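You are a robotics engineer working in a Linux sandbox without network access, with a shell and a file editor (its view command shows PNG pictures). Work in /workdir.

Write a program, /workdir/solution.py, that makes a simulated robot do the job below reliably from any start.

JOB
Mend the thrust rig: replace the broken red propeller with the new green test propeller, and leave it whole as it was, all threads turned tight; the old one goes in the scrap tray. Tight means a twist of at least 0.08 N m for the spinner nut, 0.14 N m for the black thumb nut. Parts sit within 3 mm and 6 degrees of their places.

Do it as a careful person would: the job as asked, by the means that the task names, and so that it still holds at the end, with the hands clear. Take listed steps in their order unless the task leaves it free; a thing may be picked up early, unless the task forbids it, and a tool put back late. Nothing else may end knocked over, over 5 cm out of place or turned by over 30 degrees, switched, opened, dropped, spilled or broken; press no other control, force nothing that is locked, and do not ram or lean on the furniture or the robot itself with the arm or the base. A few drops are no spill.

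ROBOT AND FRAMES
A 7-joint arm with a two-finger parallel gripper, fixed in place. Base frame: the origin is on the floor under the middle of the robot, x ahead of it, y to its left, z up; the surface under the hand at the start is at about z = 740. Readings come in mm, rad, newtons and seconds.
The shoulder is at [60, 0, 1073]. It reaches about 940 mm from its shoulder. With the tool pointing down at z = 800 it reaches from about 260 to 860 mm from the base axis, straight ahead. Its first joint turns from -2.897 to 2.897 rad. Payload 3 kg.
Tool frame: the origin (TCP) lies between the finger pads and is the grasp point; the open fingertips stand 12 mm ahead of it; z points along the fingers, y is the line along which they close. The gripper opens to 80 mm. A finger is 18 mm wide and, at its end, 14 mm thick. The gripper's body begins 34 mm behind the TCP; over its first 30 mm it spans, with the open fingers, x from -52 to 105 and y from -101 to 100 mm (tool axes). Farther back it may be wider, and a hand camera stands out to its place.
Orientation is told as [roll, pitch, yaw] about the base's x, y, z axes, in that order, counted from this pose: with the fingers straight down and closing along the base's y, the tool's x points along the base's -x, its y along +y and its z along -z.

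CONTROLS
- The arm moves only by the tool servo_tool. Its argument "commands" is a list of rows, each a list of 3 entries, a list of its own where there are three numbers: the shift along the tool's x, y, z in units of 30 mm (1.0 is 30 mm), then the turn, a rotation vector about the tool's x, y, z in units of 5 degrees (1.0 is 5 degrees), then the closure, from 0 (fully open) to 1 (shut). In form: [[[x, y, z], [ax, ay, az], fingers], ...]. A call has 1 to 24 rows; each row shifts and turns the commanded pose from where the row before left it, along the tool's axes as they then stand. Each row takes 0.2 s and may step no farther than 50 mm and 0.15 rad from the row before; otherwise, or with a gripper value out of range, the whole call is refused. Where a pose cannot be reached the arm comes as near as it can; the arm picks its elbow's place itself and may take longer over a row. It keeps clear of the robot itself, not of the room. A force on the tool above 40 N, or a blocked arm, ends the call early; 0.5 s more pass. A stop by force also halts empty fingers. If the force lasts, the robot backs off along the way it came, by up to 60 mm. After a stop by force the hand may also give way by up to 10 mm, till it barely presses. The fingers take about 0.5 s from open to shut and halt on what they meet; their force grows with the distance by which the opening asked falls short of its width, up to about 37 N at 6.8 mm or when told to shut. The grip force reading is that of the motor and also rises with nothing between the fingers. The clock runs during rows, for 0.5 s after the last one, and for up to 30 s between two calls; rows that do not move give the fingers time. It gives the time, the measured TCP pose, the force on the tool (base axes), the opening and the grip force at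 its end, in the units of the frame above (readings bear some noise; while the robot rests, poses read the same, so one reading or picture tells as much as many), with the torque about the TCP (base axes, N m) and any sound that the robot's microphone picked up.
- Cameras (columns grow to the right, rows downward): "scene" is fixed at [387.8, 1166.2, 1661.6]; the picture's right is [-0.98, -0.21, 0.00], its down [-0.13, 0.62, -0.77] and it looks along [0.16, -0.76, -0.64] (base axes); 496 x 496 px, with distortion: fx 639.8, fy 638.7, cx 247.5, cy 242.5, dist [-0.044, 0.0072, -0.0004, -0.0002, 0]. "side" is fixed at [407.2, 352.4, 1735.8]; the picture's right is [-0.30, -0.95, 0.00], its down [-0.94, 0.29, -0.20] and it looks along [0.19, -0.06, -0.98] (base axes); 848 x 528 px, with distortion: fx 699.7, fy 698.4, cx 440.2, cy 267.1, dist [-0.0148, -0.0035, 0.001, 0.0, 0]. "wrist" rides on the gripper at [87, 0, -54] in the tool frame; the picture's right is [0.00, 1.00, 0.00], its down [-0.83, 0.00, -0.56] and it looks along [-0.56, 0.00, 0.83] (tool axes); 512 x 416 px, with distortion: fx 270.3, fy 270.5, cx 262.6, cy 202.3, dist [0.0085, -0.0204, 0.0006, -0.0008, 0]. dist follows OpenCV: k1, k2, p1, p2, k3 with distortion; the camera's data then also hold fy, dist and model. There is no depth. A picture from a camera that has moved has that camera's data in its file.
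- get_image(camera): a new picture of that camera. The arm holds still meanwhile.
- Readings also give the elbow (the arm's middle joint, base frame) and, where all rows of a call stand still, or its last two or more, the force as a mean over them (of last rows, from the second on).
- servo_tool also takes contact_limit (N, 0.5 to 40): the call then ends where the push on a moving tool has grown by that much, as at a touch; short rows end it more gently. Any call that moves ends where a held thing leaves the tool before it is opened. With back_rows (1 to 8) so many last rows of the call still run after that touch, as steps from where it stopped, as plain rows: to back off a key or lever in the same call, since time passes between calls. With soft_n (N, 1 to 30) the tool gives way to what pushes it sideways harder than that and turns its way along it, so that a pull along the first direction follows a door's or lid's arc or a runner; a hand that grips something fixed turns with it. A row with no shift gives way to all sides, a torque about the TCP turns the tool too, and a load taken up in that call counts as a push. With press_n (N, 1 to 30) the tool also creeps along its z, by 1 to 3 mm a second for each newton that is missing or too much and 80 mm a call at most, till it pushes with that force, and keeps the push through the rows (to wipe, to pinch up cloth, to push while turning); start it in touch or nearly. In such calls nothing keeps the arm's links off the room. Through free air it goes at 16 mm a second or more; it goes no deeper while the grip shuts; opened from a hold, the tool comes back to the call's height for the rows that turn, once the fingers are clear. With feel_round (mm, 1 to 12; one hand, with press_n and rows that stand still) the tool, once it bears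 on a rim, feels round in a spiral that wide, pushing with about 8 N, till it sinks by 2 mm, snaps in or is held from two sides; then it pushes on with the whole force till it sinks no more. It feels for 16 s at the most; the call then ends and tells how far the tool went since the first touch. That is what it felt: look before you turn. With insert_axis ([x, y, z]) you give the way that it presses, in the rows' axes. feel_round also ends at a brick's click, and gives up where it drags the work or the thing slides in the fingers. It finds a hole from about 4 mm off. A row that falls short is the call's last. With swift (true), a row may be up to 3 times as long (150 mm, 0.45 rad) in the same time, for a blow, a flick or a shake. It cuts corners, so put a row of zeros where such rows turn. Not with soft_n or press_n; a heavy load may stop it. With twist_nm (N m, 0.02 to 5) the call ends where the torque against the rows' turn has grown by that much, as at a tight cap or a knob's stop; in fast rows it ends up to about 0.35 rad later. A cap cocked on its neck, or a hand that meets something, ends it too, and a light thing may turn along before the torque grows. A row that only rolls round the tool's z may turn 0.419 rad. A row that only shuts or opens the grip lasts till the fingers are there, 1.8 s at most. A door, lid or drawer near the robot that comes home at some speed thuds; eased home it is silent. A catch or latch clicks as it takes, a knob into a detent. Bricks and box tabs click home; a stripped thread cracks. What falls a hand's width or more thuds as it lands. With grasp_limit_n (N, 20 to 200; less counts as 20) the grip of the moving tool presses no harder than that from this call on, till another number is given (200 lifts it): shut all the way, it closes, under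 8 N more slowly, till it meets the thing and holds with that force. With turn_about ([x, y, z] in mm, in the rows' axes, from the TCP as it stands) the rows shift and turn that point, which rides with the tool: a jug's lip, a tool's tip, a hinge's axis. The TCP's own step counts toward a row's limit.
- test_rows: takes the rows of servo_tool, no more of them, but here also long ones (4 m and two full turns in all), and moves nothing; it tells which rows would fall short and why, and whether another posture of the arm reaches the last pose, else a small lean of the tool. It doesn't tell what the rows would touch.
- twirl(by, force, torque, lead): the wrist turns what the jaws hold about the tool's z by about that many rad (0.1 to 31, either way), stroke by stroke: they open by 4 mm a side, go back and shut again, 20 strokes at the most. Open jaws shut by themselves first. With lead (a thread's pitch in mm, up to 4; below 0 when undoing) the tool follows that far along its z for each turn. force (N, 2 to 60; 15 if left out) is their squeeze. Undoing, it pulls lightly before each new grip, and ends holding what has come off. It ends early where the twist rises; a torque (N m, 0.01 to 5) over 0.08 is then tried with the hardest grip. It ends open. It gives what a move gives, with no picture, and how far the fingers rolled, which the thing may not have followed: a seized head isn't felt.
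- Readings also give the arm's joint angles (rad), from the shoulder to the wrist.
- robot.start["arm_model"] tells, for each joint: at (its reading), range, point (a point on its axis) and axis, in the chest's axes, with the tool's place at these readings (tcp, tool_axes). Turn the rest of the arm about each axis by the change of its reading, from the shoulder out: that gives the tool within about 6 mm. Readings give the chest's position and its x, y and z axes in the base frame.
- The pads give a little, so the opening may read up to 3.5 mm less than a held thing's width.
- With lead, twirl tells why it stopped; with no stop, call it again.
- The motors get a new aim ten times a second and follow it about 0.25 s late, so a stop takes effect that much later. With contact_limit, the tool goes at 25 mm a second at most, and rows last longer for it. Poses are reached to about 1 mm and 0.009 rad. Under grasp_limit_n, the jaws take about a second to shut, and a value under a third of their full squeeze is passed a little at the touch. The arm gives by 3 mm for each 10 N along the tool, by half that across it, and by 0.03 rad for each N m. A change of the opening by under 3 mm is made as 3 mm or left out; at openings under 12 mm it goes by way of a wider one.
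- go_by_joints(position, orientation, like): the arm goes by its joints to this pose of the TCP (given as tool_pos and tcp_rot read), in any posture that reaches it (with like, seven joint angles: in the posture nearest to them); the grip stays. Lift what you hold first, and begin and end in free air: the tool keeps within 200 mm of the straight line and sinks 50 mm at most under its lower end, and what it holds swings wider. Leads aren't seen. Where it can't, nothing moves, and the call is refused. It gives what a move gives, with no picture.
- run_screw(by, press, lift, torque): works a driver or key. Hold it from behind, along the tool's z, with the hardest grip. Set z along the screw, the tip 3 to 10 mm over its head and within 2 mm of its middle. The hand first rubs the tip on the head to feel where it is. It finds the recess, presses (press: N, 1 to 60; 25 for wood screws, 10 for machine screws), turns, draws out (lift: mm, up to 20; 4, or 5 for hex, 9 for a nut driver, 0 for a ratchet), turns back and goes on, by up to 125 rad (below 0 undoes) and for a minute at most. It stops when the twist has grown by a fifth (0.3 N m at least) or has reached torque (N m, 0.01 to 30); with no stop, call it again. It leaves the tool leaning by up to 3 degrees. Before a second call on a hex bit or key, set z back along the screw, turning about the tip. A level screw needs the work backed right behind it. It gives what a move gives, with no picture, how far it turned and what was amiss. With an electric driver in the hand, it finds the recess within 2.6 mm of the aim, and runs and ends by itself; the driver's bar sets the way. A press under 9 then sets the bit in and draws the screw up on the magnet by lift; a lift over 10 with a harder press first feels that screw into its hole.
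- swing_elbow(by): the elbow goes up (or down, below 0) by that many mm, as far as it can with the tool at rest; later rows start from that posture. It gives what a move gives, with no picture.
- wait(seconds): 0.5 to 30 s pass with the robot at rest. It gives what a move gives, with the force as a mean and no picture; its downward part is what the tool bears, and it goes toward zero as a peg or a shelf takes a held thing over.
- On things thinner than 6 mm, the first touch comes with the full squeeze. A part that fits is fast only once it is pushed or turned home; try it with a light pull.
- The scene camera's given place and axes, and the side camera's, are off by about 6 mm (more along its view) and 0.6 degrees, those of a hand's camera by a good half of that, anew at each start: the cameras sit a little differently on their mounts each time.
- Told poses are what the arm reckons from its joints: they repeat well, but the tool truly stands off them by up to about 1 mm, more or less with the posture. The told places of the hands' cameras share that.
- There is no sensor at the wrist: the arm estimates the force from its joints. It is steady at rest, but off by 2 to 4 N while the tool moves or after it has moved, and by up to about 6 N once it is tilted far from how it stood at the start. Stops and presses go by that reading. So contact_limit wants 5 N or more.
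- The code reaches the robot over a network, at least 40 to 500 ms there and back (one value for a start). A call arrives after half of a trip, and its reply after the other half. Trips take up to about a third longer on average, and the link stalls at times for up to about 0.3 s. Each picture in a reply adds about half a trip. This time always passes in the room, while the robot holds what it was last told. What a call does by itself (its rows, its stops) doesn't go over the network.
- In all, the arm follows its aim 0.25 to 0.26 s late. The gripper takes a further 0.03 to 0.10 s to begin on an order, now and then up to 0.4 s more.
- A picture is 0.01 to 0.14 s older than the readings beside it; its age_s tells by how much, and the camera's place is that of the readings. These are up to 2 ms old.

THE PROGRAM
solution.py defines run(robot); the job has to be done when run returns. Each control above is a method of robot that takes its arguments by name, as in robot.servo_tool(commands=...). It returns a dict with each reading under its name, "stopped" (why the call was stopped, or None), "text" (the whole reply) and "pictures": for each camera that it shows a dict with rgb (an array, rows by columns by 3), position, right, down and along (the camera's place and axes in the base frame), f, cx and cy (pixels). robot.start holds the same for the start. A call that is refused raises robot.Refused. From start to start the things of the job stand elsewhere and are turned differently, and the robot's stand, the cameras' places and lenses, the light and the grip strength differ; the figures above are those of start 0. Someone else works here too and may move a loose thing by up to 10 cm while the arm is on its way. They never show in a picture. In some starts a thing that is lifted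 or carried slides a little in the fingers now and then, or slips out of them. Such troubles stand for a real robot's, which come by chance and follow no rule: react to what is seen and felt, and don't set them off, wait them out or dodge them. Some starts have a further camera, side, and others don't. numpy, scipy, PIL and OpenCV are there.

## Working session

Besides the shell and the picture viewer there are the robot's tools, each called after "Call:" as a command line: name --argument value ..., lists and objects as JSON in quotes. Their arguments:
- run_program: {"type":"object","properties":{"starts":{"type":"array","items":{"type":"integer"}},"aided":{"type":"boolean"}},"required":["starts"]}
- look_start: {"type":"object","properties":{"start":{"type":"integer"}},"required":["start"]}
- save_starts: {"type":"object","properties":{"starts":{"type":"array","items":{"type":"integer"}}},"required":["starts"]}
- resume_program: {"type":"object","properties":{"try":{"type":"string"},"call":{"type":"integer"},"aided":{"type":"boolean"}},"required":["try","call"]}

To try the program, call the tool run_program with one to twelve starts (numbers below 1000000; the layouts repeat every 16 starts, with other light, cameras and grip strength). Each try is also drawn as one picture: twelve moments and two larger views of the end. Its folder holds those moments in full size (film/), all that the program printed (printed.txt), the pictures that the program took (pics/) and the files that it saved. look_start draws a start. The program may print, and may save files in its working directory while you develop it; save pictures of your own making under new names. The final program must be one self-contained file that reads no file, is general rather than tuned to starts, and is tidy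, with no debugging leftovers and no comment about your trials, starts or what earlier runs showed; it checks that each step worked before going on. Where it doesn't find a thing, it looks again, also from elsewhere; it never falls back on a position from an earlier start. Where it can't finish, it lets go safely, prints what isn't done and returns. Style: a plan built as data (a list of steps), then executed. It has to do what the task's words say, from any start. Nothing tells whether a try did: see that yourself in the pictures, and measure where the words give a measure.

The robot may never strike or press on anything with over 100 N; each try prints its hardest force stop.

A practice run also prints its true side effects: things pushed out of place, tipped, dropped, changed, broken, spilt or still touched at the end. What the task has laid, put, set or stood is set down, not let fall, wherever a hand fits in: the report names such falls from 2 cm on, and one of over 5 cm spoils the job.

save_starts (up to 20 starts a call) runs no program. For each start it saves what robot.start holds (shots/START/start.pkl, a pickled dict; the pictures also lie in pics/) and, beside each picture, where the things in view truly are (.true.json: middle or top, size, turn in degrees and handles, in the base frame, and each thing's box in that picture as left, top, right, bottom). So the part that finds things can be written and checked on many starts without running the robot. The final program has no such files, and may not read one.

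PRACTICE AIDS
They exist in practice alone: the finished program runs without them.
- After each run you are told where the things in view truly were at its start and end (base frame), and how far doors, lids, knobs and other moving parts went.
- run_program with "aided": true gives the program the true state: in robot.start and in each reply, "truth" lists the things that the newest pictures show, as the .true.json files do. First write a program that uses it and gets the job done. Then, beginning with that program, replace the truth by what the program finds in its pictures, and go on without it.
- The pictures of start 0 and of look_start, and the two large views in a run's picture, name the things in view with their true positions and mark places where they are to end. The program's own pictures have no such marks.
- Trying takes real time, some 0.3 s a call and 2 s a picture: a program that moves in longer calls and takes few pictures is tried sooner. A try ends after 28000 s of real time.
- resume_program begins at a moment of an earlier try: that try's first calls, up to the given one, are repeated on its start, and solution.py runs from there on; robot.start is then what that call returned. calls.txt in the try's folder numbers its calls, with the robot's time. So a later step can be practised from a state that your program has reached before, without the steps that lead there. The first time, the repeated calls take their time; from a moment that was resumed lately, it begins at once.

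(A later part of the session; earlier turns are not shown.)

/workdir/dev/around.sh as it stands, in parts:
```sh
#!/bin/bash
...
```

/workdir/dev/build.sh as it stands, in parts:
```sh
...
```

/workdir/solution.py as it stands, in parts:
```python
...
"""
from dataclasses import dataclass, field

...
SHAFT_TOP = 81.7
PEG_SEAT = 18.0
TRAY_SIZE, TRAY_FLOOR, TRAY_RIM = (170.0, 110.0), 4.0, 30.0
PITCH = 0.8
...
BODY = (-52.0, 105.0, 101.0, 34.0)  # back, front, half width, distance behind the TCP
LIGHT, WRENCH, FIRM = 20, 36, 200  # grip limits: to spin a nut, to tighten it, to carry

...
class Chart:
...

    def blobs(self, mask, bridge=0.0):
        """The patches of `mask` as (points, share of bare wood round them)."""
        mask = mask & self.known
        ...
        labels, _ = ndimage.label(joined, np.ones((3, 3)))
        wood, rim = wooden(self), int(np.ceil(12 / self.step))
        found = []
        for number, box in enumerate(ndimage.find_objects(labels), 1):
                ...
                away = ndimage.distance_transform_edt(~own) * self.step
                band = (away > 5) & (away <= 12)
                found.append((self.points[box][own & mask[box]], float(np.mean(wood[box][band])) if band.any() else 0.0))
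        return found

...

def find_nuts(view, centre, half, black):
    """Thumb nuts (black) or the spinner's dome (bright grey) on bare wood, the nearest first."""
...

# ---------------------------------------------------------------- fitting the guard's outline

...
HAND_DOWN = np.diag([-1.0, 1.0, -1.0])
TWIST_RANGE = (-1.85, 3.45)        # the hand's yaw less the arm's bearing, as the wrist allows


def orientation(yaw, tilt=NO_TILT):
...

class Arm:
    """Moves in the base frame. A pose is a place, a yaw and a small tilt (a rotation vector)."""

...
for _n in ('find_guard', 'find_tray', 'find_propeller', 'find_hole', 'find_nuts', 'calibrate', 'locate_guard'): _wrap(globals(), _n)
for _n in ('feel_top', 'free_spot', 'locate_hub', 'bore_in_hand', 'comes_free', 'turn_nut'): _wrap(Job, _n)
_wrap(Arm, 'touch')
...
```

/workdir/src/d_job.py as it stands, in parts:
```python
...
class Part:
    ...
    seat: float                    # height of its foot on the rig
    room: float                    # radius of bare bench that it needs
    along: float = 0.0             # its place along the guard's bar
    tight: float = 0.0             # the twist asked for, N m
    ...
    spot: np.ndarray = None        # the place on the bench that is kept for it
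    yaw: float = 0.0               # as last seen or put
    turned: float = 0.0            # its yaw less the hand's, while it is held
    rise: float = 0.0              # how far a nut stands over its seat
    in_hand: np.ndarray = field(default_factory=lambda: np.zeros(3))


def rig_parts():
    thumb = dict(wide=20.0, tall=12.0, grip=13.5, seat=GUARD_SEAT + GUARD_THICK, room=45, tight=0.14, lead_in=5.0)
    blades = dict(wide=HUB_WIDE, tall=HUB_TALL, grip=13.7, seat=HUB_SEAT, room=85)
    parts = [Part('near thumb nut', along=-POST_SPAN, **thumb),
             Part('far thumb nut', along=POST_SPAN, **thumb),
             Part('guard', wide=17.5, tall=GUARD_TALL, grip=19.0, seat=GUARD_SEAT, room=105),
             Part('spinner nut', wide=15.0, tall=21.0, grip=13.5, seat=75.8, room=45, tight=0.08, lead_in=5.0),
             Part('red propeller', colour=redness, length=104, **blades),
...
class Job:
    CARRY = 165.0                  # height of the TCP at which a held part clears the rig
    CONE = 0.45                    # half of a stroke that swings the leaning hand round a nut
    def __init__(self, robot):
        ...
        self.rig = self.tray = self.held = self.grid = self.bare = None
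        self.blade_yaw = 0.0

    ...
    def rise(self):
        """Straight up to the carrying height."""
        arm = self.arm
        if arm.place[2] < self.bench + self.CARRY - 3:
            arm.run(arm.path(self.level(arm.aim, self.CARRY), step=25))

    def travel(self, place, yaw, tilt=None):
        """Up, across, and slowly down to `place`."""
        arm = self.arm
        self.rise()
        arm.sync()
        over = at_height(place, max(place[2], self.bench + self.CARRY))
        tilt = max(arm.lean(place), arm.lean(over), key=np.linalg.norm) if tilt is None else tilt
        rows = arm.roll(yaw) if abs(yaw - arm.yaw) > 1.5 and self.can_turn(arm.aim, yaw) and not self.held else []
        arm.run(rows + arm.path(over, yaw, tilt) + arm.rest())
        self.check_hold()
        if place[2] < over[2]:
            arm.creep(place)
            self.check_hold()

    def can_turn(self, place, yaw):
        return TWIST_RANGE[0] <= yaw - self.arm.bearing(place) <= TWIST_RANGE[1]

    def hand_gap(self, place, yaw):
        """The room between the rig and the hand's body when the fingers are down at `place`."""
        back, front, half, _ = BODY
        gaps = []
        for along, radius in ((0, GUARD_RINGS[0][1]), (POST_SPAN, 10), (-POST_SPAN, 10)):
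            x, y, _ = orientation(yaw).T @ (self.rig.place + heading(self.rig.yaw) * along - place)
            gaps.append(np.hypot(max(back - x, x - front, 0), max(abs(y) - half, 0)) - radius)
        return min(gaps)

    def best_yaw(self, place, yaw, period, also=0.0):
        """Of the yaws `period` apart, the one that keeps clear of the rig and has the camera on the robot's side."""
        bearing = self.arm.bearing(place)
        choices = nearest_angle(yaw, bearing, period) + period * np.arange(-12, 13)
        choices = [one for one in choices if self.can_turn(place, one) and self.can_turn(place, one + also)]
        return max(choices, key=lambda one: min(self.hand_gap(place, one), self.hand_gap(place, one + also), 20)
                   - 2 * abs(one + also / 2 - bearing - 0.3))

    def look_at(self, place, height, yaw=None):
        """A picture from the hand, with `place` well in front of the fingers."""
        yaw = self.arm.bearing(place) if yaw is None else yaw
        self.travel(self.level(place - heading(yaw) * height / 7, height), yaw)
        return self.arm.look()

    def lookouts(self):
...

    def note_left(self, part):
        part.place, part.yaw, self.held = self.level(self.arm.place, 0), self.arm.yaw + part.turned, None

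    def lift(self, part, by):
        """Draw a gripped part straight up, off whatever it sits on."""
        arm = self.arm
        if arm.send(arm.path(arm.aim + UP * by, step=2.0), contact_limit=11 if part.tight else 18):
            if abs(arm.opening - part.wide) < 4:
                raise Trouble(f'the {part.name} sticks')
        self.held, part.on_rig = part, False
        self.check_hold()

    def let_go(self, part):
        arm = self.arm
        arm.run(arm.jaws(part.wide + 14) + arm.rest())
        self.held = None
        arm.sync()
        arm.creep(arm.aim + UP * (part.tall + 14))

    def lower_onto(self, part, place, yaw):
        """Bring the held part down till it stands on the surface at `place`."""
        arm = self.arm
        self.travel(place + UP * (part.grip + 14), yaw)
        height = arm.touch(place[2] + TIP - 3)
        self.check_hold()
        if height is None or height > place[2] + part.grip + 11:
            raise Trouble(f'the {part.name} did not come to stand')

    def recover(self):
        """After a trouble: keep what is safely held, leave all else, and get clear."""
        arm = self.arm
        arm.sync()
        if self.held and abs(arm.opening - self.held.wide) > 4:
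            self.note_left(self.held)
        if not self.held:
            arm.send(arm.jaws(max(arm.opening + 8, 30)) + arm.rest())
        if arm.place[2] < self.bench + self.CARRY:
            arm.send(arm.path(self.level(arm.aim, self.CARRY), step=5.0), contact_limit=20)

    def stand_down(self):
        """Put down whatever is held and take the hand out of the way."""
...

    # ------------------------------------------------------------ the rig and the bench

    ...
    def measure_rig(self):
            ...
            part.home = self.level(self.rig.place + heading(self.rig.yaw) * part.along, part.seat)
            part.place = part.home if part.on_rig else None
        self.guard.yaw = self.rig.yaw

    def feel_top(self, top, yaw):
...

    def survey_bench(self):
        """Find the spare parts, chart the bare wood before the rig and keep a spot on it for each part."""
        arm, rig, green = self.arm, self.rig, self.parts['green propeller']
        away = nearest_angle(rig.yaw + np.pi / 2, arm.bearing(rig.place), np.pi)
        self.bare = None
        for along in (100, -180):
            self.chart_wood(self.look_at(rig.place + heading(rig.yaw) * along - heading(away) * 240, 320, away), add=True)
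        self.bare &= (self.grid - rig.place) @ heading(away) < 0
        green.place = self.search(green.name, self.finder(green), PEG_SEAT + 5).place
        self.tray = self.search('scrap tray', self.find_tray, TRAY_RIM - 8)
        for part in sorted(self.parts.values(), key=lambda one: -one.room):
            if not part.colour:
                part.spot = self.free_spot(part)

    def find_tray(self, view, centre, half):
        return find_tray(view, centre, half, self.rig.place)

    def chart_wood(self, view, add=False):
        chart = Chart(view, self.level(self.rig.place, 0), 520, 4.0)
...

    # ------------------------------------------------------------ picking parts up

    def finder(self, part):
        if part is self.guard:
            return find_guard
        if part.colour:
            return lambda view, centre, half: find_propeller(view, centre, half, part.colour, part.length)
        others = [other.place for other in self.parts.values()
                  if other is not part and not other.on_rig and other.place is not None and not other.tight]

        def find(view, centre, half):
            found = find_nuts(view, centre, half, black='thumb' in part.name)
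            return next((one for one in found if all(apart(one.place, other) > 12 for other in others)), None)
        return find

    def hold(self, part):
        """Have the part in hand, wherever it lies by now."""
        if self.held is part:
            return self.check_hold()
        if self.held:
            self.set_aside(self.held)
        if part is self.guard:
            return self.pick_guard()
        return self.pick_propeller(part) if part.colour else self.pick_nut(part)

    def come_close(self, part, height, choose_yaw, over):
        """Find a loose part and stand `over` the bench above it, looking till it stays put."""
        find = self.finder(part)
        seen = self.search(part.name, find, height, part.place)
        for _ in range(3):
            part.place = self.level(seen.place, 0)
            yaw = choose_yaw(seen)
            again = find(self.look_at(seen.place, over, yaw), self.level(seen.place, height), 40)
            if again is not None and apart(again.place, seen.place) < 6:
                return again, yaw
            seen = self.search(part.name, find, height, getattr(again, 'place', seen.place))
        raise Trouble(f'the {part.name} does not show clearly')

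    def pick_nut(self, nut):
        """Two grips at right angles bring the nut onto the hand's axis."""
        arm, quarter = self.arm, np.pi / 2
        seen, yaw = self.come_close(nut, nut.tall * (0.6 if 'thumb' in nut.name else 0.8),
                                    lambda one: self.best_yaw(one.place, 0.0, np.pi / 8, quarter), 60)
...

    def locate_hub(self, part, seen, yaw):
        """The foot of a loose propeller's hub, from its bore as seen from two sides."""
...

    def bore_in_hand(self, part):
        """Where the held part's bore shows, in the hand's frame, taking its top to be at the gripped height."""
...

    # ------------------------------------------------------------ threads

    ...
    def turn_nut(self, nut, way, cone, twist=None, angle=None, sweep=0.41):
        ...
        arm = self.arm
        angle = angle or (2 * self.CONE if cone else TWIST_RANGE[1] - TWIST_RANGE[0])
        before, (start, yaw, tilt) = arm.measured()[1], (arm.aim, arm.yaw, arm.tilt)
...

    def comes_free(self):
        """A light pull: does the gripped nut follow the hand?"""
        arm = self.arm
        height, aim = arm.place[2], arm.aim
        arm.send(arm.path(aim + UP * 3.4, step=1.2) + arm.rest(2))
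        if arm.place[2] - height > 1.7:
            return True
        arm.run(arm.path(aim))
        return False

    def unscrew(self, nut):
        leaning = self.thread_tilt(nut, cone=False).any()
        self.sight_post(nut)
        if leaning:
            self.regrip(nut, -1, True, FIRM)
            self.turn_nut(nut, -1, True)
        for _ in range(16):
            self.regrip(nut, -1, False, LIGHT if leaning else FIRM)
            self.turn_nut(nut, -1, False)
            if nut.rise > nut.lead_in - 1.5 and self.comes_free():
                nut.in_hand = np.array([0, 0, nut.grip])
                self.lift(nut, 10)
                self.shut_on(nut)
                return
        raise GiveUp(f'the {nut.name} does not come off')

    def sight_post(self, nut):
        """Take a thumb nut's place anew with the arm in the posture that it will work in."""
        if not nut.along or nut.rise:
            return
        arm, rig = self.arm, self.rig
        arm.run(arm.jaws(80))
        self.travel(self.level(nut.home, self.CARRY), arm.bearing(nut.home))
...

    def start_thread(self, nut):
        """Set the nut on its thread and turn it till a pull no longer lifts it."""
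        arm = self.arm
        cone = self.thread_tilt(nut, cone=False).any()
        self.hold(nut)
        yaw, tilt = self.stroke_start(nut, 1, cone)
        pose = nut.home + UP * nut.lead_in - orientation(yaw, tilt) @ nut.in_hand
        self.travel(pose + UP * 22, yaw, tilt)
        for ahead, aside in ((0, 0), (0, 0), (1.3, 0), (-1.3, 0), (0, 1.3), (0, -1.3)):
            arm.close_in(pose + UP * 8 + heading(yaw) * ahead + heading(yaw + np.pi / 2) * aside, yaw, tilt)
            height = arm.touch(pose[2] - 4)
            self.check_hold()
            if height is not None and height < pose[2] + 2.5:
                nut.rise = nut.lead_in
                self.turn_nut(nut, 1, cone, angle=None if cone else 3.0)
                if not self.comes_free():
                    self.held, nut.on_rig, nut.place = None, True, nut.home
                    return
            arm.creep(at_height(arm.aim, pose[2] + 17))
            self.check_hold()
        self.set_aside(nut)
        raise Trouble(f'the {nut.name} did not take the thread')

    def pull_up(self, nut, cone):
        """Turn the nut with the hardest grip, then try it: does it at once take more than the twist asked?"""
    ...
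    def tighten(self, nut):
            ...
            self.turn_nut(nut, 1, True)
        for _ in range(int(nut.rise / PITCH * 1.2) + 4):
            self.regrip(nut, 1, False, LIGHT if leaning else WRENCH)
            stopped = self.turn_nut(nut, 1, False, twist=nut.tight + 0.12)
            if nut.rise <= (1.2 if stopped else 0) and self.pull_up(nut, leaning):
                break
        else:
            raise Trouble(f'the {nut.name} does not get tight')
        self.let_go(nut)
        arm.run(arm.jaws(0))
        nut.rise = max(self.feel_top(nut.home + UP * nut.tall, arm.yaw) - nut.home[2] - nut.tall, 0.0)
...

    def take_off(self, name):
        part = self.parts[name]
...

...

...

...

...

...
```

```bash
cd /workdir; head -1 runs/016_start8/log.txt | cut -c1-400; python - <<'EOF'
import sys; sys.path.insert(0,'dev')
from t6 import *
import glob
for f in sorted(glob.glob('runs/016_start8/v*.pkl'))[:14]:
    d=pickle.load(open(f,'rb'))
    for t in d['truth'] or []:
        if 'leaflet' in t['name'] or 'cover' in t['name'] or 'battery' in t['name']: print(f[-8:],{k:v for k,v in t.items() if k!='box'}); 
    if f.endswith('v002.pkl'): break
out=[]
mount=pickle.load(open('runs/016_start2/v024.pkl','rb'))['mount']
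for n,z in ((24,746),(9,746),(8,746),(48,746)):
    v=lv('016_start2',n); c=Chart(v,np.array([725,412,z]),150,0.6,past_fingers=True); im=np.ascontiguousarray((c.rgb*c.known[...,None]).astype(np.uint8))
    cv2.rectangle(im,(int((150-75)/.6),int((150-105)/.6)),(int((150+75)/.6),int((150+105)/.6)),(255,0,0),1); out.append(im[::-1])
cv2.imwrite('view/a.png',np.hstack(out[:3])[:,:,::-1])
EOF
```

```text
[('scrap tray', None, [158.0, 98.0], -45.0)]
v002.pkl {'name': 'timer battery', 'centre': [219.0, 700.0, 751.0], 'size': [46.0, 24.0, 22.0], 'yaw': -37.0, 'tilt': 0, 'foot_top_z': [740.0, 762.0]}
v002.pkl {'name': 'timer cover', 'centre': [322.0, 806.0, 758.0], 'size': [198.0, 54.0, 37.0], 'yaw': 45.0, 'tilt': 0, 'foot_top_z': [740.0, 777.0]}
v002.pkl {'name': 'thrust rig leaflet', 'centre': [717.0, 733.0, 873.0], 'size': [420.0, 193.0, 265.0], 'yaw': -46.0, 'tilt': 0, 'foot_top_z': [740.0, 1005.0]}
```

View /workdir/view/a.png

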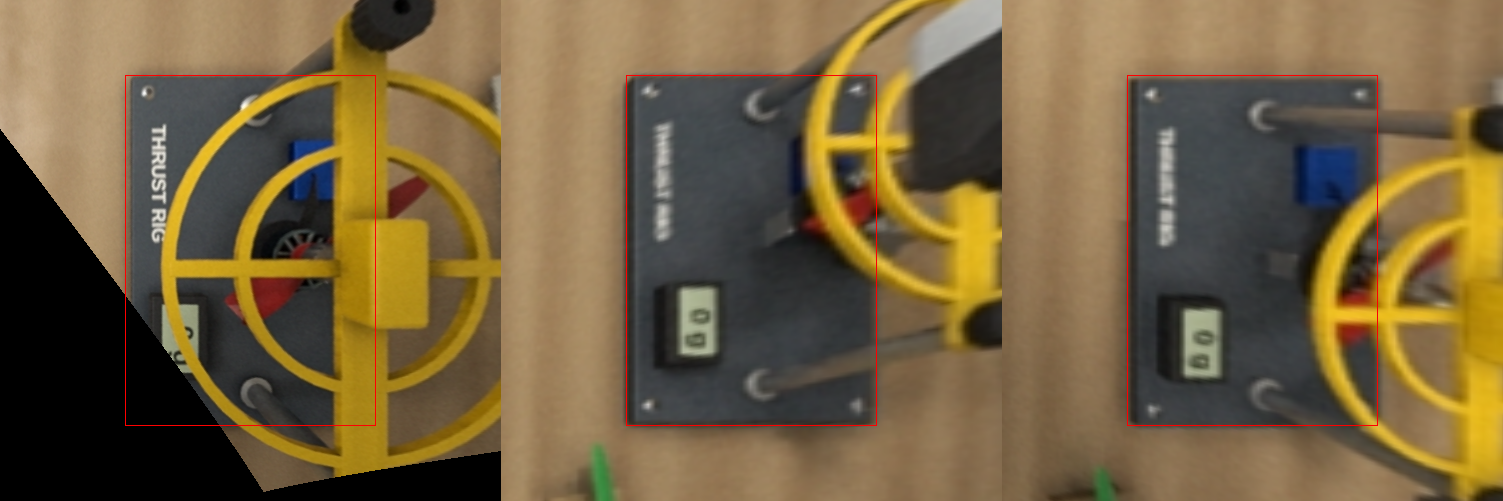

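```bash
cd /workdir
cp -r src /tmp/src_016
cat > /tmp/e2.py <<'EOF'
exec(open('dev/ed.py').read())
A("""PEG_SEAT = 18.0
""","""PLATE_HALF, PLATE_TOP = (105.0, 75.0), 6.0
PEG_SEAT = 18.0
""")
A("""LIGHT, WRENCH, FIRM = 20, 36, 200  # grip limits: to spin a nut, to tighten it, to carry""",
"""LIGHT, WRENCH, FIRM = 20, 36, 200  # grip limits: to run a nut down, to pull it up, to carry""")
B("""    def blobs(self, mask, bridge=0.0):
        \"\"\"The patches of `mask` as (points, share of bare wood round them).\"\"\"""",
"""    def blobs(self, mask, bridge=0.0, skip=False):
        \"\"\"The patches of `mask` as (points, share of bare wood round them, not counting `skip`).\"\"\"""")
B("""        wood, rim = wooden(self), int(np.ceil(12 / self.step))
""","""        wood, rim, skip = wooden(self), int(np.ceil(12 / self.step)), np.broadcast_to(skip, mask.shape)
""")
B("""                band = (away > 5) & (away <= 12)
                found.append((self.points[box][own & mask[box]], float(np.mean(wood[box][band])) if band.any() else 0.0))
""","""                band = (away > 5) & (away <= 12) & ~skip[box]
                found.append((self.points[box][own & mask[box]], wood[box][band].sum() / max(band.sum(), 1)))
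""")
B.between("def find_nuts(","# ---------------------------------------------------------------- fitting",
'''def find_nuts(view, centre, half, black, rig):
    """Thumb nuts (black) or the spinner's dome (bright grey) on the wood, also hard by the rig's plate."""
    chart = Chart(view, centre, half + 20, max(half / 300, 0.5))
    rays = chart.points - view.eye
    on_plane = view.eye + rays * (rig.place[2] - GUARD_SEAT + PLATE_TOP / 2 - view.eye[2]) / rays[..., 2:]
    plate = (np.abs((on_plane - rig.place) @ spin(rig.yaw))[..., :2] < np.add(PLATE_HALF, 1.5)).all(-1)
    brightest, level = chart.rgb.max(-1), chart.rgb.max(-1) / wood_tone(chart)[1]
    mask = greyish(chart) & ~plate & (chart.rgb[..., 2] - chart.rgb[..., 1] < 0.2 * brightest + 6)
    if black:
        mask = ndimage.binary_opening(mask & (level < 0.5), np.hypot(*chart.offsets(3)) <= 3)
    else:
        mask &= level > 0.4
    narrowest, widest, longest = (13, 27, 40) if black else (4.2, 22, 28)
    found = [spread(points, wood) for points, wood in chart.blobs(mask, skip=plate)]
    return [one for one in found if one.score > 0.6 and narrowest < one.width < widest and 7 < one.length < longest]


''')

D("""    room: float                    # radius of bare bench that it needs
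""","""    reach: float                   # its radius, with the fingers round it
""")
D("""    yaw: float = 0.0               # as last seen or put
""","")
D("""    in_hand: np.ndarray = field(default_factory=lambda: np.zeros(3))
""","""    in_hand: np.ndarray = None     # its foot in the hand's frame
    lean: np.ndarray = None        # the hand's tilt, at yaw 0, with which it stands upright

    @property
    def at_home(self):
        \"\"\"On the rig, or lying loose where it belongs.\"\"\"
        return self.on_rig or apart(self.place, self.home) < 8
""")
A("from dataclasses import dataclass, field","from dataclasses import dataclass")
D("room=45, tight=0.14","reach=26, tight=0.14"); D("seat=HUB_SEAT, room=85","seat=HUB_SEAT, reach=65")
D("seat=GUARD_SEAT, room=105","seat=GUARD_SEAT, reach=92"); D("room=45, tight=0.08","reach=26, tight=0.08")
D("    CARRY = 165.0                  # height of the TCP at which a held part clears the rig",
  "    CLEAR = 165.0                  # height of the TCP at which the hand clears the rig")
D.s=D.s.replace('self.CARRY','self.CLEAR'); D('Straight up to the carrying height.','Straight up, clear of the rig.')
D.between("    def travel(self","    def best_yaw(",'''    def travel(self, place, yaw, tilt=None):
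        """Up, across, and slowly down to `place`."""
        arm = self.arm
        self.rise()
        arm.sync()
        over = at_height(place, max(place[2], self.bench + self.CLEAR))
        tilt = max(arm.lean(place), arm.lean(over), key=np.linalg.norm) if tilt is None else tilt
        rows = arm.roll(yaw) if abs(yaw - arm.yaw) > 1.5 and self.can_turn(arm.aim, yaw) and not self.held else []
        arm.run(rows + arm.path(over, yaw, tilt) + arm.rest())
        self.check_hold()
        if place[2] < over[2]:
            arm.creep(place)

    def carry(self, place, yaw, tilt):
        """Take the held part to over `place`, no higher than things require, so that a fall would be short."""
        arm, rows = self.arm, []
        arm.sync()
        start, first_yaw, first_tilt = arm.aim, arm.yaw, arm.tilt
        shares = np.linspace(0, 1, int(apart(start, place) / 14) + 2)
        inward = apart(place, self.rig.place) < apart(start, self.rig.place)
        swings = shares ** 4 if inward else 1 - (1 - shares) ** 4
        way = [(start + (place - start) * share, first_yaw + (yaw - first_yaw) * swing,
                first_tilt + (tilt - first_tilt) * swing) for share, swing in zip(shares, swings)]
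        heights = [self.clear_height(*pose) for pose in way]
        for (point, *axes), height in zip(way[1:], np.maximum(heights[:-1], heights[1:])):
            if abs(self.bench + height - arm.aim[2]) > 2:
                rows += arm.path(self.level(arm.aim, height), step=20)
            rows += arm.path(self.level(point, height), *axes, step=20)
        arm.run(rows + arm.rest())
        self.check_hold()

    def can_turn(self, place, yaw):
        return TWIST_RANGE[0] <= yaw - self.arm.bearing(place) <= TWIST_RANGE[1]

    def obstacles(self):
        """The tall parts of the rig as upright cylinders: middle, radius, height."""
        rig = self.rig
        posts = [(rig.place + heading(rig.yaw) * along, 11, 116) for along in (-POST_SPAN, POST_SPAN)]
        middle = ((70, 104), (24, 121)) if self.guard.on_rig else ((66, 76), (9, 97))
        return posts + [(rig.place, *size) for size in middle]

    def hand_gap(self, place, yaw):
        """The room between the rig and the hand's body when the fingers are down at `place`."""
        return min(from_body(place, yaw, middle) - radius for middle, radius, _ in self.obstacles())

    def clear_height(self, place, yaw, tilt):
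        """The least height of the TCP at which the hand and the held part pass over all that is there."""
        part = self.held
        margin = 7 + 0.35 * part.tall
        heights = [part.grip + margin + (3 if self.room(part, place) > part.reach + 6 else TRAY_RIM)]
        for middle, radius, top in self.obstacles():
            if apart(place, middle) < radius + part.reach + 6:
                heights.append(top + margin + part.grip)
            elif from_body(place, yaw, middle) < radius + 8:
                heights.append(top + 8 - BODY[3] + BODY[2] * np.linalg.norm(tilt))
        return max(heights)

''')
C("""class Arm:
""",'''def from_body(place, yaw, point):
    """The level distance of `point` from the body of a hand that stands at `place`."""
    back, front, half, _ = BODY
    x, y, _ = orientation(yaw).T @ (point - place)
    return np.hypot(max(back - x, x - front, 0), max(abs(y) - half, 0))


class Arm:
''')
D.between("    def note_left(self","    # ------------------------------------------------------------ the rig and the bench",'''    def note_left(self, part):
        part.place, self.held = self.level(self.arm.place, 0), None

    def lift(self, part, foot, by):
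        """Draw a gripped part straight up, off whatever its foot stands on."""
        arm = self.arm
        _, yaw, tilt = arm.measured()
        part.in_hand, part.lean = arm.axes.T @ (foot - arm.place) * [1, 0, 1], spin(-yaw) @ tilt
        if arm.send(arm.path(arm.aim + UP * by, step=2.0), contact_limit=11 if part.tight else 18):
            if abs(arm.opening - part.wide) < 4:
                raise Trouble(f'the {part.name} sticks')
        self.held, part.on_rig = part, False
        self.check_hold()

    def let_go(self, part):
        arm = self.arm
        arm.run(arm.jaws(part.wide + 14) + arm.rest())
        self.held = None
        arm.sync()
        arm.creep(arm.aim + UP * (part.tall + 14))

    def lower_onto(self, part, place, yaw):
        """Bring the held part, upright, down till it stands on the surface at `place`."""
        arm = self.arm
        tilt = spin(yaw) @ part.lean
        pose = place - orientation(yaw, tilt) @ part.in_hand
        self.carry(pose, yaw, max(tilt, arm.lean(pose), key=np.linalg.norm))
        if arm.aim[2] > pose[2] + 18:
            arm.creep(pose + UP * 14)
        height = arm.touch(place[2] + TIP - 3)
        self.check_hold()
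        if height is None or height > pose[2] + 4 + 0.35 * part.tall:
            self.bare &= self.distance(place) > 20
            raise Trouble(f'the {part.name} did not come to stand')

    def recover(self):
        """After a trouble: keep what is safely held, leave all else, and get clear."""
        arm = self.arm
        arm.sync()
        if self.held and abs(arm.opening - self.held.wide) > 4:
            self.note_left(self.held)
        if self.held:
            arm.send(arm.path(arm.aim + UP * 20, step=5.0), contact_limit=20)
        else:
            arm.send(arm.jaws(max(arm.opening + 8, 30)) + arm.rest())
            if arm.place[2] < self.bench + self.CLEAR:
                arm.send(arm.path(self.level(arm.aim, self.CLEAR), step=5.0), contact_limit=20)

    def stand_down(self):
        """Put down whatever is held, on a free spot or else right below, and take the hand up."""
        for last_resort in (False, False, True):
            try:
                self.recover()
                if self.held and last_resort:
                    self.arm.send(self.arm.path(self.level(self.arm.aim, TIP), step=5.0), contact_limit=6)
                    self.let_go(self.held)
                elif self.held:
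                    self.set_aside(self.held)
                return self.rise()
            except Trouble as trouble:
                print(f'standing down: {trouble}')

''')
D("""            part.place = part.home if part.on_rig else None
        self.guard.yaw = self.rig.yaw
""","""            part.place = part.home
""")
D.between("    def survey_bench(self):","    def find_tray(self, view",'''    def survey_bench(self):
        """Find the spare parts, chart the bare wood before the rig and keep a spot on it for each part."""
        rig, green = self.rig, self.parts['green propeller']
        away = nearest_angle(rig.yaw + np.pi / 2, self.arm.bearing(rig.place), np.pi)
        self.bare = False
        for along in (100, -180):
            view = self.look_at(rig.place + heading(rig.yaw) * along - heading(away) * 240, 320, away)
            self.bare = self.bare | self.chart_wood(view)[0]
        green.place = self.search(green.name, self.finder(green), PEG_SEAT + 5).place
        self.bare &= ((self.grid - rig.place) @ heading(away) < 0) & (self.distance(green.place) > 50)
        self.tray = self.search('scrap tray', self.find_tray, TRAY_RIM - 8)
        for part in sorted(self.parts.values(), key=lambda one: -one.reach):
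            if not part.colour:
                part.spot = self.free_spot(part)

''')
D.between("    def chart_wood(self","    # ------------------------------------------------------------ picking parts up",'''    def chart_wood(self, view):
        """Which cells of the bench's grid show bare wood, and which show at all."""
        chart = Chart(view, self.level(self.rig.place, 0), 520, 4.0)
        self.grid = chart.points
        wood = ndimage.binary_closing(wooden(chart) & (chart.rgb[..., 0] > 0.45 * wood_tone(chart)[1]))
        return wood, ndimage.binary_erosion(chart.known, iterations=2)

    def check_spot(self, part):
        """Take whatever has come to lie near the part's spot off the chart of bare wood."""
        wood, known = self.chart_wood(self.look_at(part.spot, 220))
        for other in self.parts.values():
            if not other.on_rig:
                known &= self.distance(other.place) > other.reach
        self.bare &= wood | ~known | (self.distance(part.spot) > part.reach + 30)

    def distance(self, place):
        return np.hypot(self.grid[..., 0] - place[0], self.grid[..., 1] - place[1])

    def room(self, part, place):
        """How far the bare wood reaches round `place`, up to the other loose parts."""
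        gaps = [apart(place, other.place) - other.reach + 10 for other in self.parts.values()
                if other is not part and not other.on_rig]
        return min([self.distance(place)[~self.bare].min()] + gaps)

    def free_spot(self, part):
        """Bare wood in easy reach, clear of the rig, of the edges and of the other parts and their spots."""
        spare = ndimage.distance_transform_edt(self.bare) * 4.0 - part.reach
        for other in self.parts.values():
            taken = other.spot if other.on_rig else other.place
            if other is not part and taken is not None:
                spare = np.minimum(spare, self.distance(taken) - other.reach - part.reach)
        reach, away = self.distance(self.arm.shoulder), self.distance(self.rig.place)
        worth = np.minimum(spare, 40) + 3 * np.minimum(spare - 12, 0) - 0.1 * away
        worth[(reach < 370) | (reach > 730) | (away < (190 if part is self.guard else 215)) | (spare < 0)] = -np.inf
        if not np.isfinite(worth.max()):
            raise Trouble(f'there is no room for the {part.name}')
        return self.grid[np.unravel_index(np.argmax(worth), worth.shape)]

    def set_aside(self, part):
        """Stand the part on its spot, or on another if something has come to lie there."""
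        self.hold(part)
        if part.spot is None or self.room(part, part.spot) < part.reach + 4:
            part.spot = self.free_spot(part)
        yaw = self.arm.yaw
        if not self.can_turn(part.spot, yaw) or self.hand_gap(part.spot, yaw) < 15:
            yaw = self.arm.bearing(part.spot)
        self.lower_onto(part, part.spot, yaw)
        self.note_left(part)
        self.let_go(part)

''')
D.between("    def finder(self, part):","    def locate_hub(",'''    def finder(self, part):
        if part is self.guard:
            return find_guard
        if part.colour:
            return lambda view, centre, half: find_propeller(view, centre, half, part.colour, part.length,
                                                             on_wood=part.colour is greenness)
        others = [other.place for other in self.parts.values() if other is not part and not other.on_rig]

        def find(view, centre, half):
            found = [one for one in find_nuts(view, centre, half, 'thumb' in part.name, self.rig)
                     if all(apart(one.place, other) > 12 for other in others)]
            return min(found, key=lambda one: apart(one.place, part.place if half > 200 else centre), default=None)
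        return find

    def hold(self, part):
        """Have the part in hand, wherever it lies by now."""
        if self.held is part:
            self.check_hold()
        elif part is self.guard:
            self.pick_guard()
        elif part.colour:
            self.pick_propeller(part)
        elif part.at_home:
            self.unscrew(part)
        else:
            self.grab_nut(part)

    def miss(self, part, what):
        """A loose part that is not where it belongs after all has to be sought on the bench."""
        if not part.on_rig:
            part.place = self.free_spot(part)
        return Trouble(f'the {part.name} {what}')

    def seek(self, part, height):
        seen = self.search(part.name, self.finder(part), height, part.place)
        part.place = self.level(seen.place, 0)
        return seen

    def come_close(self, part, seen, yaw, over):
        """Stand `over` the bench above a loose part, and see that it is still there."""
        again = self.finder(part)(self.look_at(seen.place, over, yaw), seen.place, 40)
        if again is None or apart(again.place, seen.place) > 7:
            raise Trouble(f'the {part.name} is not where it was seen')
        return again

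    def grab_nut(self, nut):
        """One grip, with the hand turned and leant to suit a nut that may lie close to other things."""
        arm = self.arm
        self.seek(nut, nut.tall * 0.65)
        foot, gap = nut.place, nut.wide + 16

        def worth(yaw):
            fingers = [self.room(nut, foot + heading(yaw + np.pi / 2) * side * (gap / 2 + 7)) for side in (1, -1)]
            return min(self.hand_gap(foot, yaw), 20) + min(*fingers, 14) - abs(yaw - arm.bearing(foot))

        yaw = max(arm.bearing(foot) + np.arange(*TWIST_RANGE, 0.1), key=worth)
        tilt = arm.lean(foot) if self.hand_gap(foot, yaw) > 10 else np.cross(heading(yaw), UP) * 0.25
        pose = foot + UP * 6 + turn(tilt) @ UP * (nut.grip - 6 + 9 * np.linalg.norm(tilt))
        arm.run(arm.jaws(gap))
        self.travel(pose, yaw, tilt)
        self.shut_on(nut)
        self.lift(nut, foot, 8)

    def centre_nut(self, nut):
        """Two grips at right angles bring a nut on open wood onto the hand's axis."""
        arm = self.arm
        for _ in range(2):
            if self.held or nut.at_home:
                self.set_aside(nut)
            seen = self.seek(nut, nut.tall * (0.6 if 'thumb' in nut.name else 0.8))
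            to_rig = self.rig.place - seen.place
            facing = np.clip(nearest_angle(np.arctan2(to_rig[1], to_rig[0]), arm.bearing(seen.place)),
                             *(arm.bearing(seen.place) + np.array([-1.5, 1.5])))
            if (min(self.hand_gap(seen.place, facing + more) for more in (0, 0.8, 1.6)) > 8
                    and self.room(nut, seen.place) > 25 and not arm.lean(nut.place).any()):
                break
            self.hold(nut)
        else:
            raise Trouble(f'the {nut.name} does not lie free')
        foot = self.level(self.come_close(nut, seen, facing + np.pi / 2, 60).place, 0)
        arm.run(arm.jaws(nut.wide + 24) + arm.path(foot + UP * (nut.tall + TIP + 8)))
        arm.creep(foot + UP * nut.grip)
        arm.settle(foot + UP * nut.grip, facing + np.pi / 2, NO_TILT, within=0.7)
        self.shut_on(nut, LIGHT)
        first = arm.place
        arm.run(arm.jaws(nut.wide + 16) + arm.roll(facing) + arm.rest())
        self.shut_on(nut, LIGHT)
        ahead = arm.axes[:, 0] * [1, 1, 0]
        foot = self.level(arm.place + ahead * np.dot(first - arm.place, ahead), 0)
        lean = np.linalg.norm(self.thread_tilt(nut, cone=True))
        if lean:
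            tilt = np.cross(heading(arm.yaw), UP) * lean
            pose = self.nut_pose(nut, foot, tilt)
            arm.run(arm.jaws(nut.wide + 6) + arm.path(arm.aim + pose - arm.place, tilt=tilt, step=2.0) + arm.rest())
            arm.settle(pose, arm.yaw, tilt)
        self.shut_on(nut)
        self.lift(nut, foot, 8)

    def grip_top(self, part, foot, yaw):
        """From close above, shut the jaws on the guard's block or on a hub."""
        arm = self.arm
        pose = foot + UP * part.grip
        arm.run(arm.jaws(part.wide + 16) + arm.path(at_height(pose, max(pose[2] + 24, arm.aim[2] - 70)), yaw))
        arm.creep(pose)
        arm.settle(pose, yaw, arm.lean(pose), within=0.4)
        self.shut_on(part)

    def pick_guard(self):
        arm, guard = self.arm, self.guard
        if guard.at_home:
            place, bar = guard.home, self.rig.yaw
            yaw = nearest_angle(bar, arm.bearing(place) + 0.8, np.pi)
            self.travel(self.level(place, self.CLEAR), yaw)
        else:
            seen = self.seek(guard, 3)
            yaw = self.best_yaw(seen.place, seen.yaw, np.pi)
            seen = self.come_close(guard, seen, yaw, 110)
            place, bar = self.level(seen.place, 0), seen.yaw
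        found, axes, share = locate_guard(arm.look(), place, spin(bar), [5, 5, 0.5], [0.005, 0.005, 0.1])
        if share < 0.3:
            raise self.miss(guard, 'does not show clearly')
        foot = at_height(found, place[2])
        self.grip_top(guard, foot, nearest_angle(np.arctan2(axes[1, 0], axes[0, 0]), yaw, np.pi))
        self.lift(guard, foot, 20 if guard.at_home else 10)

    def blades_on_shaft(self, part):
        """The yaw of the hand that grips the propeller on the shaft."""
        bearing = self.arm.bearing(part.home)
        for aside in (0, 1.5):
            view = self.look_at(part.home, self.CLEAR, bearing + aside)
            seen = find_propeller(view, part.home + UP * 5, 10, part.colour, part.length, on_wood=False)
            if seen is not None and apart(seen.place, part.home) < 20:
                return nearest_angle(seen.yaw, bearing + 0.8, np.pi)
        raise self.miss(part, 'does not show on the shaft')

    def pick_propeller(self, part):
        """Grip the hub across the blades."""
        if part.at_home:
            foot, yaw = part.home, self.blades_on_shaft(part)
            if self.blade_yaw is None:
                self.blade_yaw = yaw
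        else:
            seen = self.seek(part, PEG_SEAT + 5)
            yaw = self.best_yaw(seen.place, seen.yaw, np.pi)
            seen = self.come_close(part, seen, yaw, 125)
            yaw = nearest_angle(seen.yaw, yaw, np.pi)
            foot = self.locate_hub(part, seen, yaw)
            self.bare &= self.distance(foot) > 50
        self.grip_top(part, foot, yaw)
        self.lift(part, foot, 20 if part.at_home else 14)

''')
D("self.blade_yaw = 0.0","self.blade_yaw = None")
D.between("    def bore_in_hand(","    # ------------------------------------------------------------ threads","")
D.between("    def comes_free(self):","    def sight_post(",'''    def comes_free(self):
        """A light pull, and back: does the gripped nut follow the hand?"""
        arm = self.arm
        height, aim = arm.place[2], arm.aim
        arm.send(arm.path(aim + UP * 3.4, step=1.2) + arm.rest(2))
        follows = arm.place[2] - height > 1.7
        arm.run(arm.path(aim))
        return follows

    def unscrew(self, nut):
        """Turn the nut till a pull lifts it, then take it off with the hand's back to the rig."""
        leaning = self.thread_tilt(nut, cone=False).any()
        if nut.on_rig:
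            self.sight_post(nut)
            if leaning:
                self.regrip(nut, -1, True, FIRM)
                self.turn_nut(nut, -1, True)
            for _ in range(16):
                self.regrip(nut, -1, False, LIGHT if leaning else FIRM)
                self.turn_nut(nut, -1, False)
                if nut.rise > nut.lead_in - 1.5 and self.comes_free():
                    break
            else:
                raise GiveUp(f'the {nut.name} does not come off')
        nut.rise = nut.lead_in
        try:
            self.regrip(nut, -1, True, FIRM)
        except Trouble:
            raise self.miss(nut, 'is not on its thread')
        self.lift(nut, nut.home + UP * nut.rise, 10)

''')
D.between("    def start_thread(self, nut):","    def pull_up(",'''    def start_thread(self, nut):
        """Set the nut on its thread and turn it till a pull no longer lifts it."""
        arm = self.arm
        cone = self.thread_tilt(nut, cone=False).any()
        self.centre_nut(nut)
        yaw, tilt = self.stroke_start(nut, 1, True)
        pose = nut.home + UP * nut.lead_in - orientation(yaw, tilt) @ nut.in_hand
        self.carry(pose, yaw, tilt)
        for ahead, aside in ((0, 0), (0, 0), (1.3, 0), (-1.3, 0), (0, 1.3), (0, -1.3)):
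            arm.close_in(pose + UP * 8 + spin(yaw) @ [ahead, aside, 0], yaw, tilt)
            height = arm.touch(pose[2] - 4)
            self.check_hold()
            if height is not None and height < pose[2] + 2.5:
                nut.rise = nut.lead_in
                self.turn_nut(nut, 1, cone, angle=None if cone else self.CONE - TWIST_RANGE[0])
                if not self.comes_free():
                    self.check_hold()
                    self.held, nut.on_rig, nut.place = None, True, nut.home
                    return
            arm.creep(at_height(arm.aim, pose[2] + 14))
            self.check_hold()
        raise Trouble(f'the {nut.name} did not take the thread')

''')
D.between("        for _ in range(int(nut.rise / PITCH * 1.2) + 4):","        self.let_go(nut)\n        arm.run(arm.jaws(0))",'''        for _ in range(int(nut.rise / PITCH * 1.2) + 4):
            self.regrip(nut, 1, False, LIGHT)
            left = (nut.rise + 0.1) / PITCH * 2 * np.pi
            self.turn_nut(nut, 1, False, angle=left if nut.rise and left < STROKE else STROKE)
            if not nut.rise and self.pull_up(nut, leaning):
                break
        else:
            raise Trouble(f'the {nut.name} does not get tight')
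''')
D("(2 * self.CONE if cone else TWIST_RANGE[1] - TWIST_RANGE[0])","(2 * self.CONE if cone else STROKE)")
C("""as the wrist allows
""","""as the wrist allows
STROKE = TWIST_RANGE[1] - TWIST_RANGE[0]
""")
D.between("    def take_off(self, name):","    def screw_on(",'''    def take_off(self, name):
        part = self.parts[name]
        if part.on_rig:
            self.check_spot(part)
        self.set_aside(part)

''')
D.between("    def scrap(self, name):","    def check_guard(",'''    def scrap(self, name):
        """Set the propeller down in the middle of the tray, along its length."""
        arm, part = self.arm, self.parts[name]
        tray = self.seek_tray()
        self.hold(part)
        across = heading(tray.yaw + np.pi / 2)
        spot = self.level(tray.place + across * 10 * np.sign(np.dot(across, arm.shoulder - tray.place)), TRAY_FLOOR)
        self.lower_onto(part, spot, self.best_yaw(spot, tray.yaw, np.pi))
        round_it = Chart(arm.look(), spot - heading(arm.yaw) * 25, 28, 1.0)
        if wooden(round_it).sum() > 0.3 * round_it.known.sum():
            raise Trouble('the tray is no longer under the hand')
        self.note_left(part)
        self.let_go(part)
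        tray = self.seek_tray()
        seen = self.finder(part)(arm.look(), self.level(tray.place, TRAY_FLOOR + 5), 40)
        if seen is None or any(np.abs((seen.place - tray.place) @ spin(tray.yaw))[:2] > (50, 40)):
            raise Trouble(f'the {name} does not show in the tray')

    def mount_propeller(self, name):
        """Slip the hub over the shaft, then set the blades as the old ones stood."""
        arm, part = self.arm, self.parts[name]
        if not part.on_rig:
            self.hold(part)
            yaw, clear = self.blade_yaw, SHAFT_TOP - HUB_SEAT
            pose = part.home - orientation(yaw) @ part.in_hand
            self.carry(pose, yaw, NO_TILT)
            for ahead, aside in ((0, 0), (1.4, 0), (-1.4, 0), (0, 1.4), (0, -1.4), (2.8, 0), (-2.8, 0)):
                arm.close_in(pose + UP * (clear + 4) + spin(yaw) @ [ahead, aside, 0], yaw, NO_TILT)
                height = arm.touch(pose[2] - 3)
                self.check_hold()
                if height is not None and height < pose[2] + 8:
                    break
                arm.creep(at_height(arm.aim, pose[2] + clear + 14))
            else:
                self.set_aside(part)
                raise Trouble(f'the {name} does not go on the shaft')
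            part.on_rig, part.place = True, part.home
            self.let_go(part)
        for _ in range(3):
            yaw = self.blades_on_shaft(part)
            off = nearest_angle(self.blade_yaw - yaw, 0, np.pi)
            if abs(off) < 0.04:
                return
            self.grip_top(part, part.home, yaw)
            arm.run(arm.roll(arm.yaw + off, sweep=0.05) + arm.rest())
            self.let_go(part)
        raise Trouble(f'the blades of the {name} do not stay in line')

    def mount_guard(self):
        """Set the guard over its two studs, aimed by how it shows in the hand."""
        arm, guard = self.arm, self.guard
        near, far = (part.home for part in self.parts.values() if part.along)
        home, clear = at_height((near + far) / 2, guard.home[2]), STUD_TOP - GUARD_SEAT
        bar = np.arctan2(far[1] - near[1], far[0] - near[0])
        if not guard.on_rig:
            self.hold(guard)
            yaw = bar = nearest_angle(bar, arm.bearing(home) + 0.8, np.pi)
            self.carry(home, yaw, NO_TILT)
            place, axes = guard.in_hand, HAND_DOWN
            for ahead, aside in ((0, 0), (0, 0), (1.2, 0), (-1.2, 0), (0, 1.2), (0, -1.2)):
                view = arm.look()
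                hand, hand_axes = view.tool
                place, axes, share = locate_guard(view, hand + hand_axes @ place, hand_axes @ axes,
                                                  [4, 4, 4], [0.1, 0.1, 0.03])
                if share < 0.25:
                    self.set_aside(guard)
                    raise Trouble('the guard does not show clearly in the hand')
                place, axes = hand_axes.T @ (place - hand), hand_axes.T @ axes
                yaw, tilt = yaw_and_tilt(spin(bar) @ axes.T, yaw)
                pose = home - orientation(yaw, tilt) @ place
                arm.close_in(pose + UP * (clear + 3) + spin(bar) @ [ahead, aside, 0], yaw, tilt)
                height = arm.touch(pose[2] - 4)
                self.check_hold()
                if height is not None and height < pose[2] + 3:
                    break
                arm.creep(at_height(arm.aim, pose[2] + clear + 13))
            else:
                self.set_aside(guard)
                raise Trouble('the guard does not go on its posts')
            guard.on_rig, guard.place = True, home
            self.let_go(guard)
        self.check_guard()

''')
D("""    def find_tray(self, view, centre, half):
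        return find_tray(view, centre, half, self.rig.place)
""","""    def seek_tray(self):
        self.tray = self.search('scrap tray', lambda view, centre, half: find_tray(view, centre, half, self.rig.place),
                                TRAY_RIM - 8, self.tray and self.tray.place)
        return self.tray
""")
D("""        self.tray = self.search('scrap tray', self.find_tray, TRAY_RIM - 8)
""","""        self.seek_tray()
""")
D("""    turned: float = 0.0            # its yaw less the hand's, while it is held
""","")
T("'locate_hub', 'bore_in_hand', ","'locate_hub', 'blades_on_shaft', ")
EOF
python /tmp/e2.py && dev/build.sh && grep -n "\.room\b\|\.turned\|part\.yaw\|guard\.yaw" src/d_job.py; python -m pyflakes solution.py 2>/dev/null | head
```

```text
1458 solution.py
115:        heights = [part.grip + margin + (3 if self.room(part, place) > part.reach + 6 else TRAY_RIM)]
345:        if part.spot is None or self.room(part, part.spot) < part.reach + 4:
408:            fingers = [self.room(nut, foot + heading(yaw + np.pi / 2) * side * (gap / 2 + 7)) for side in (1, -1)]
430:                    and self.room(nut, seen.place) > 25 and not arm.lean(nut.place).any()):
```

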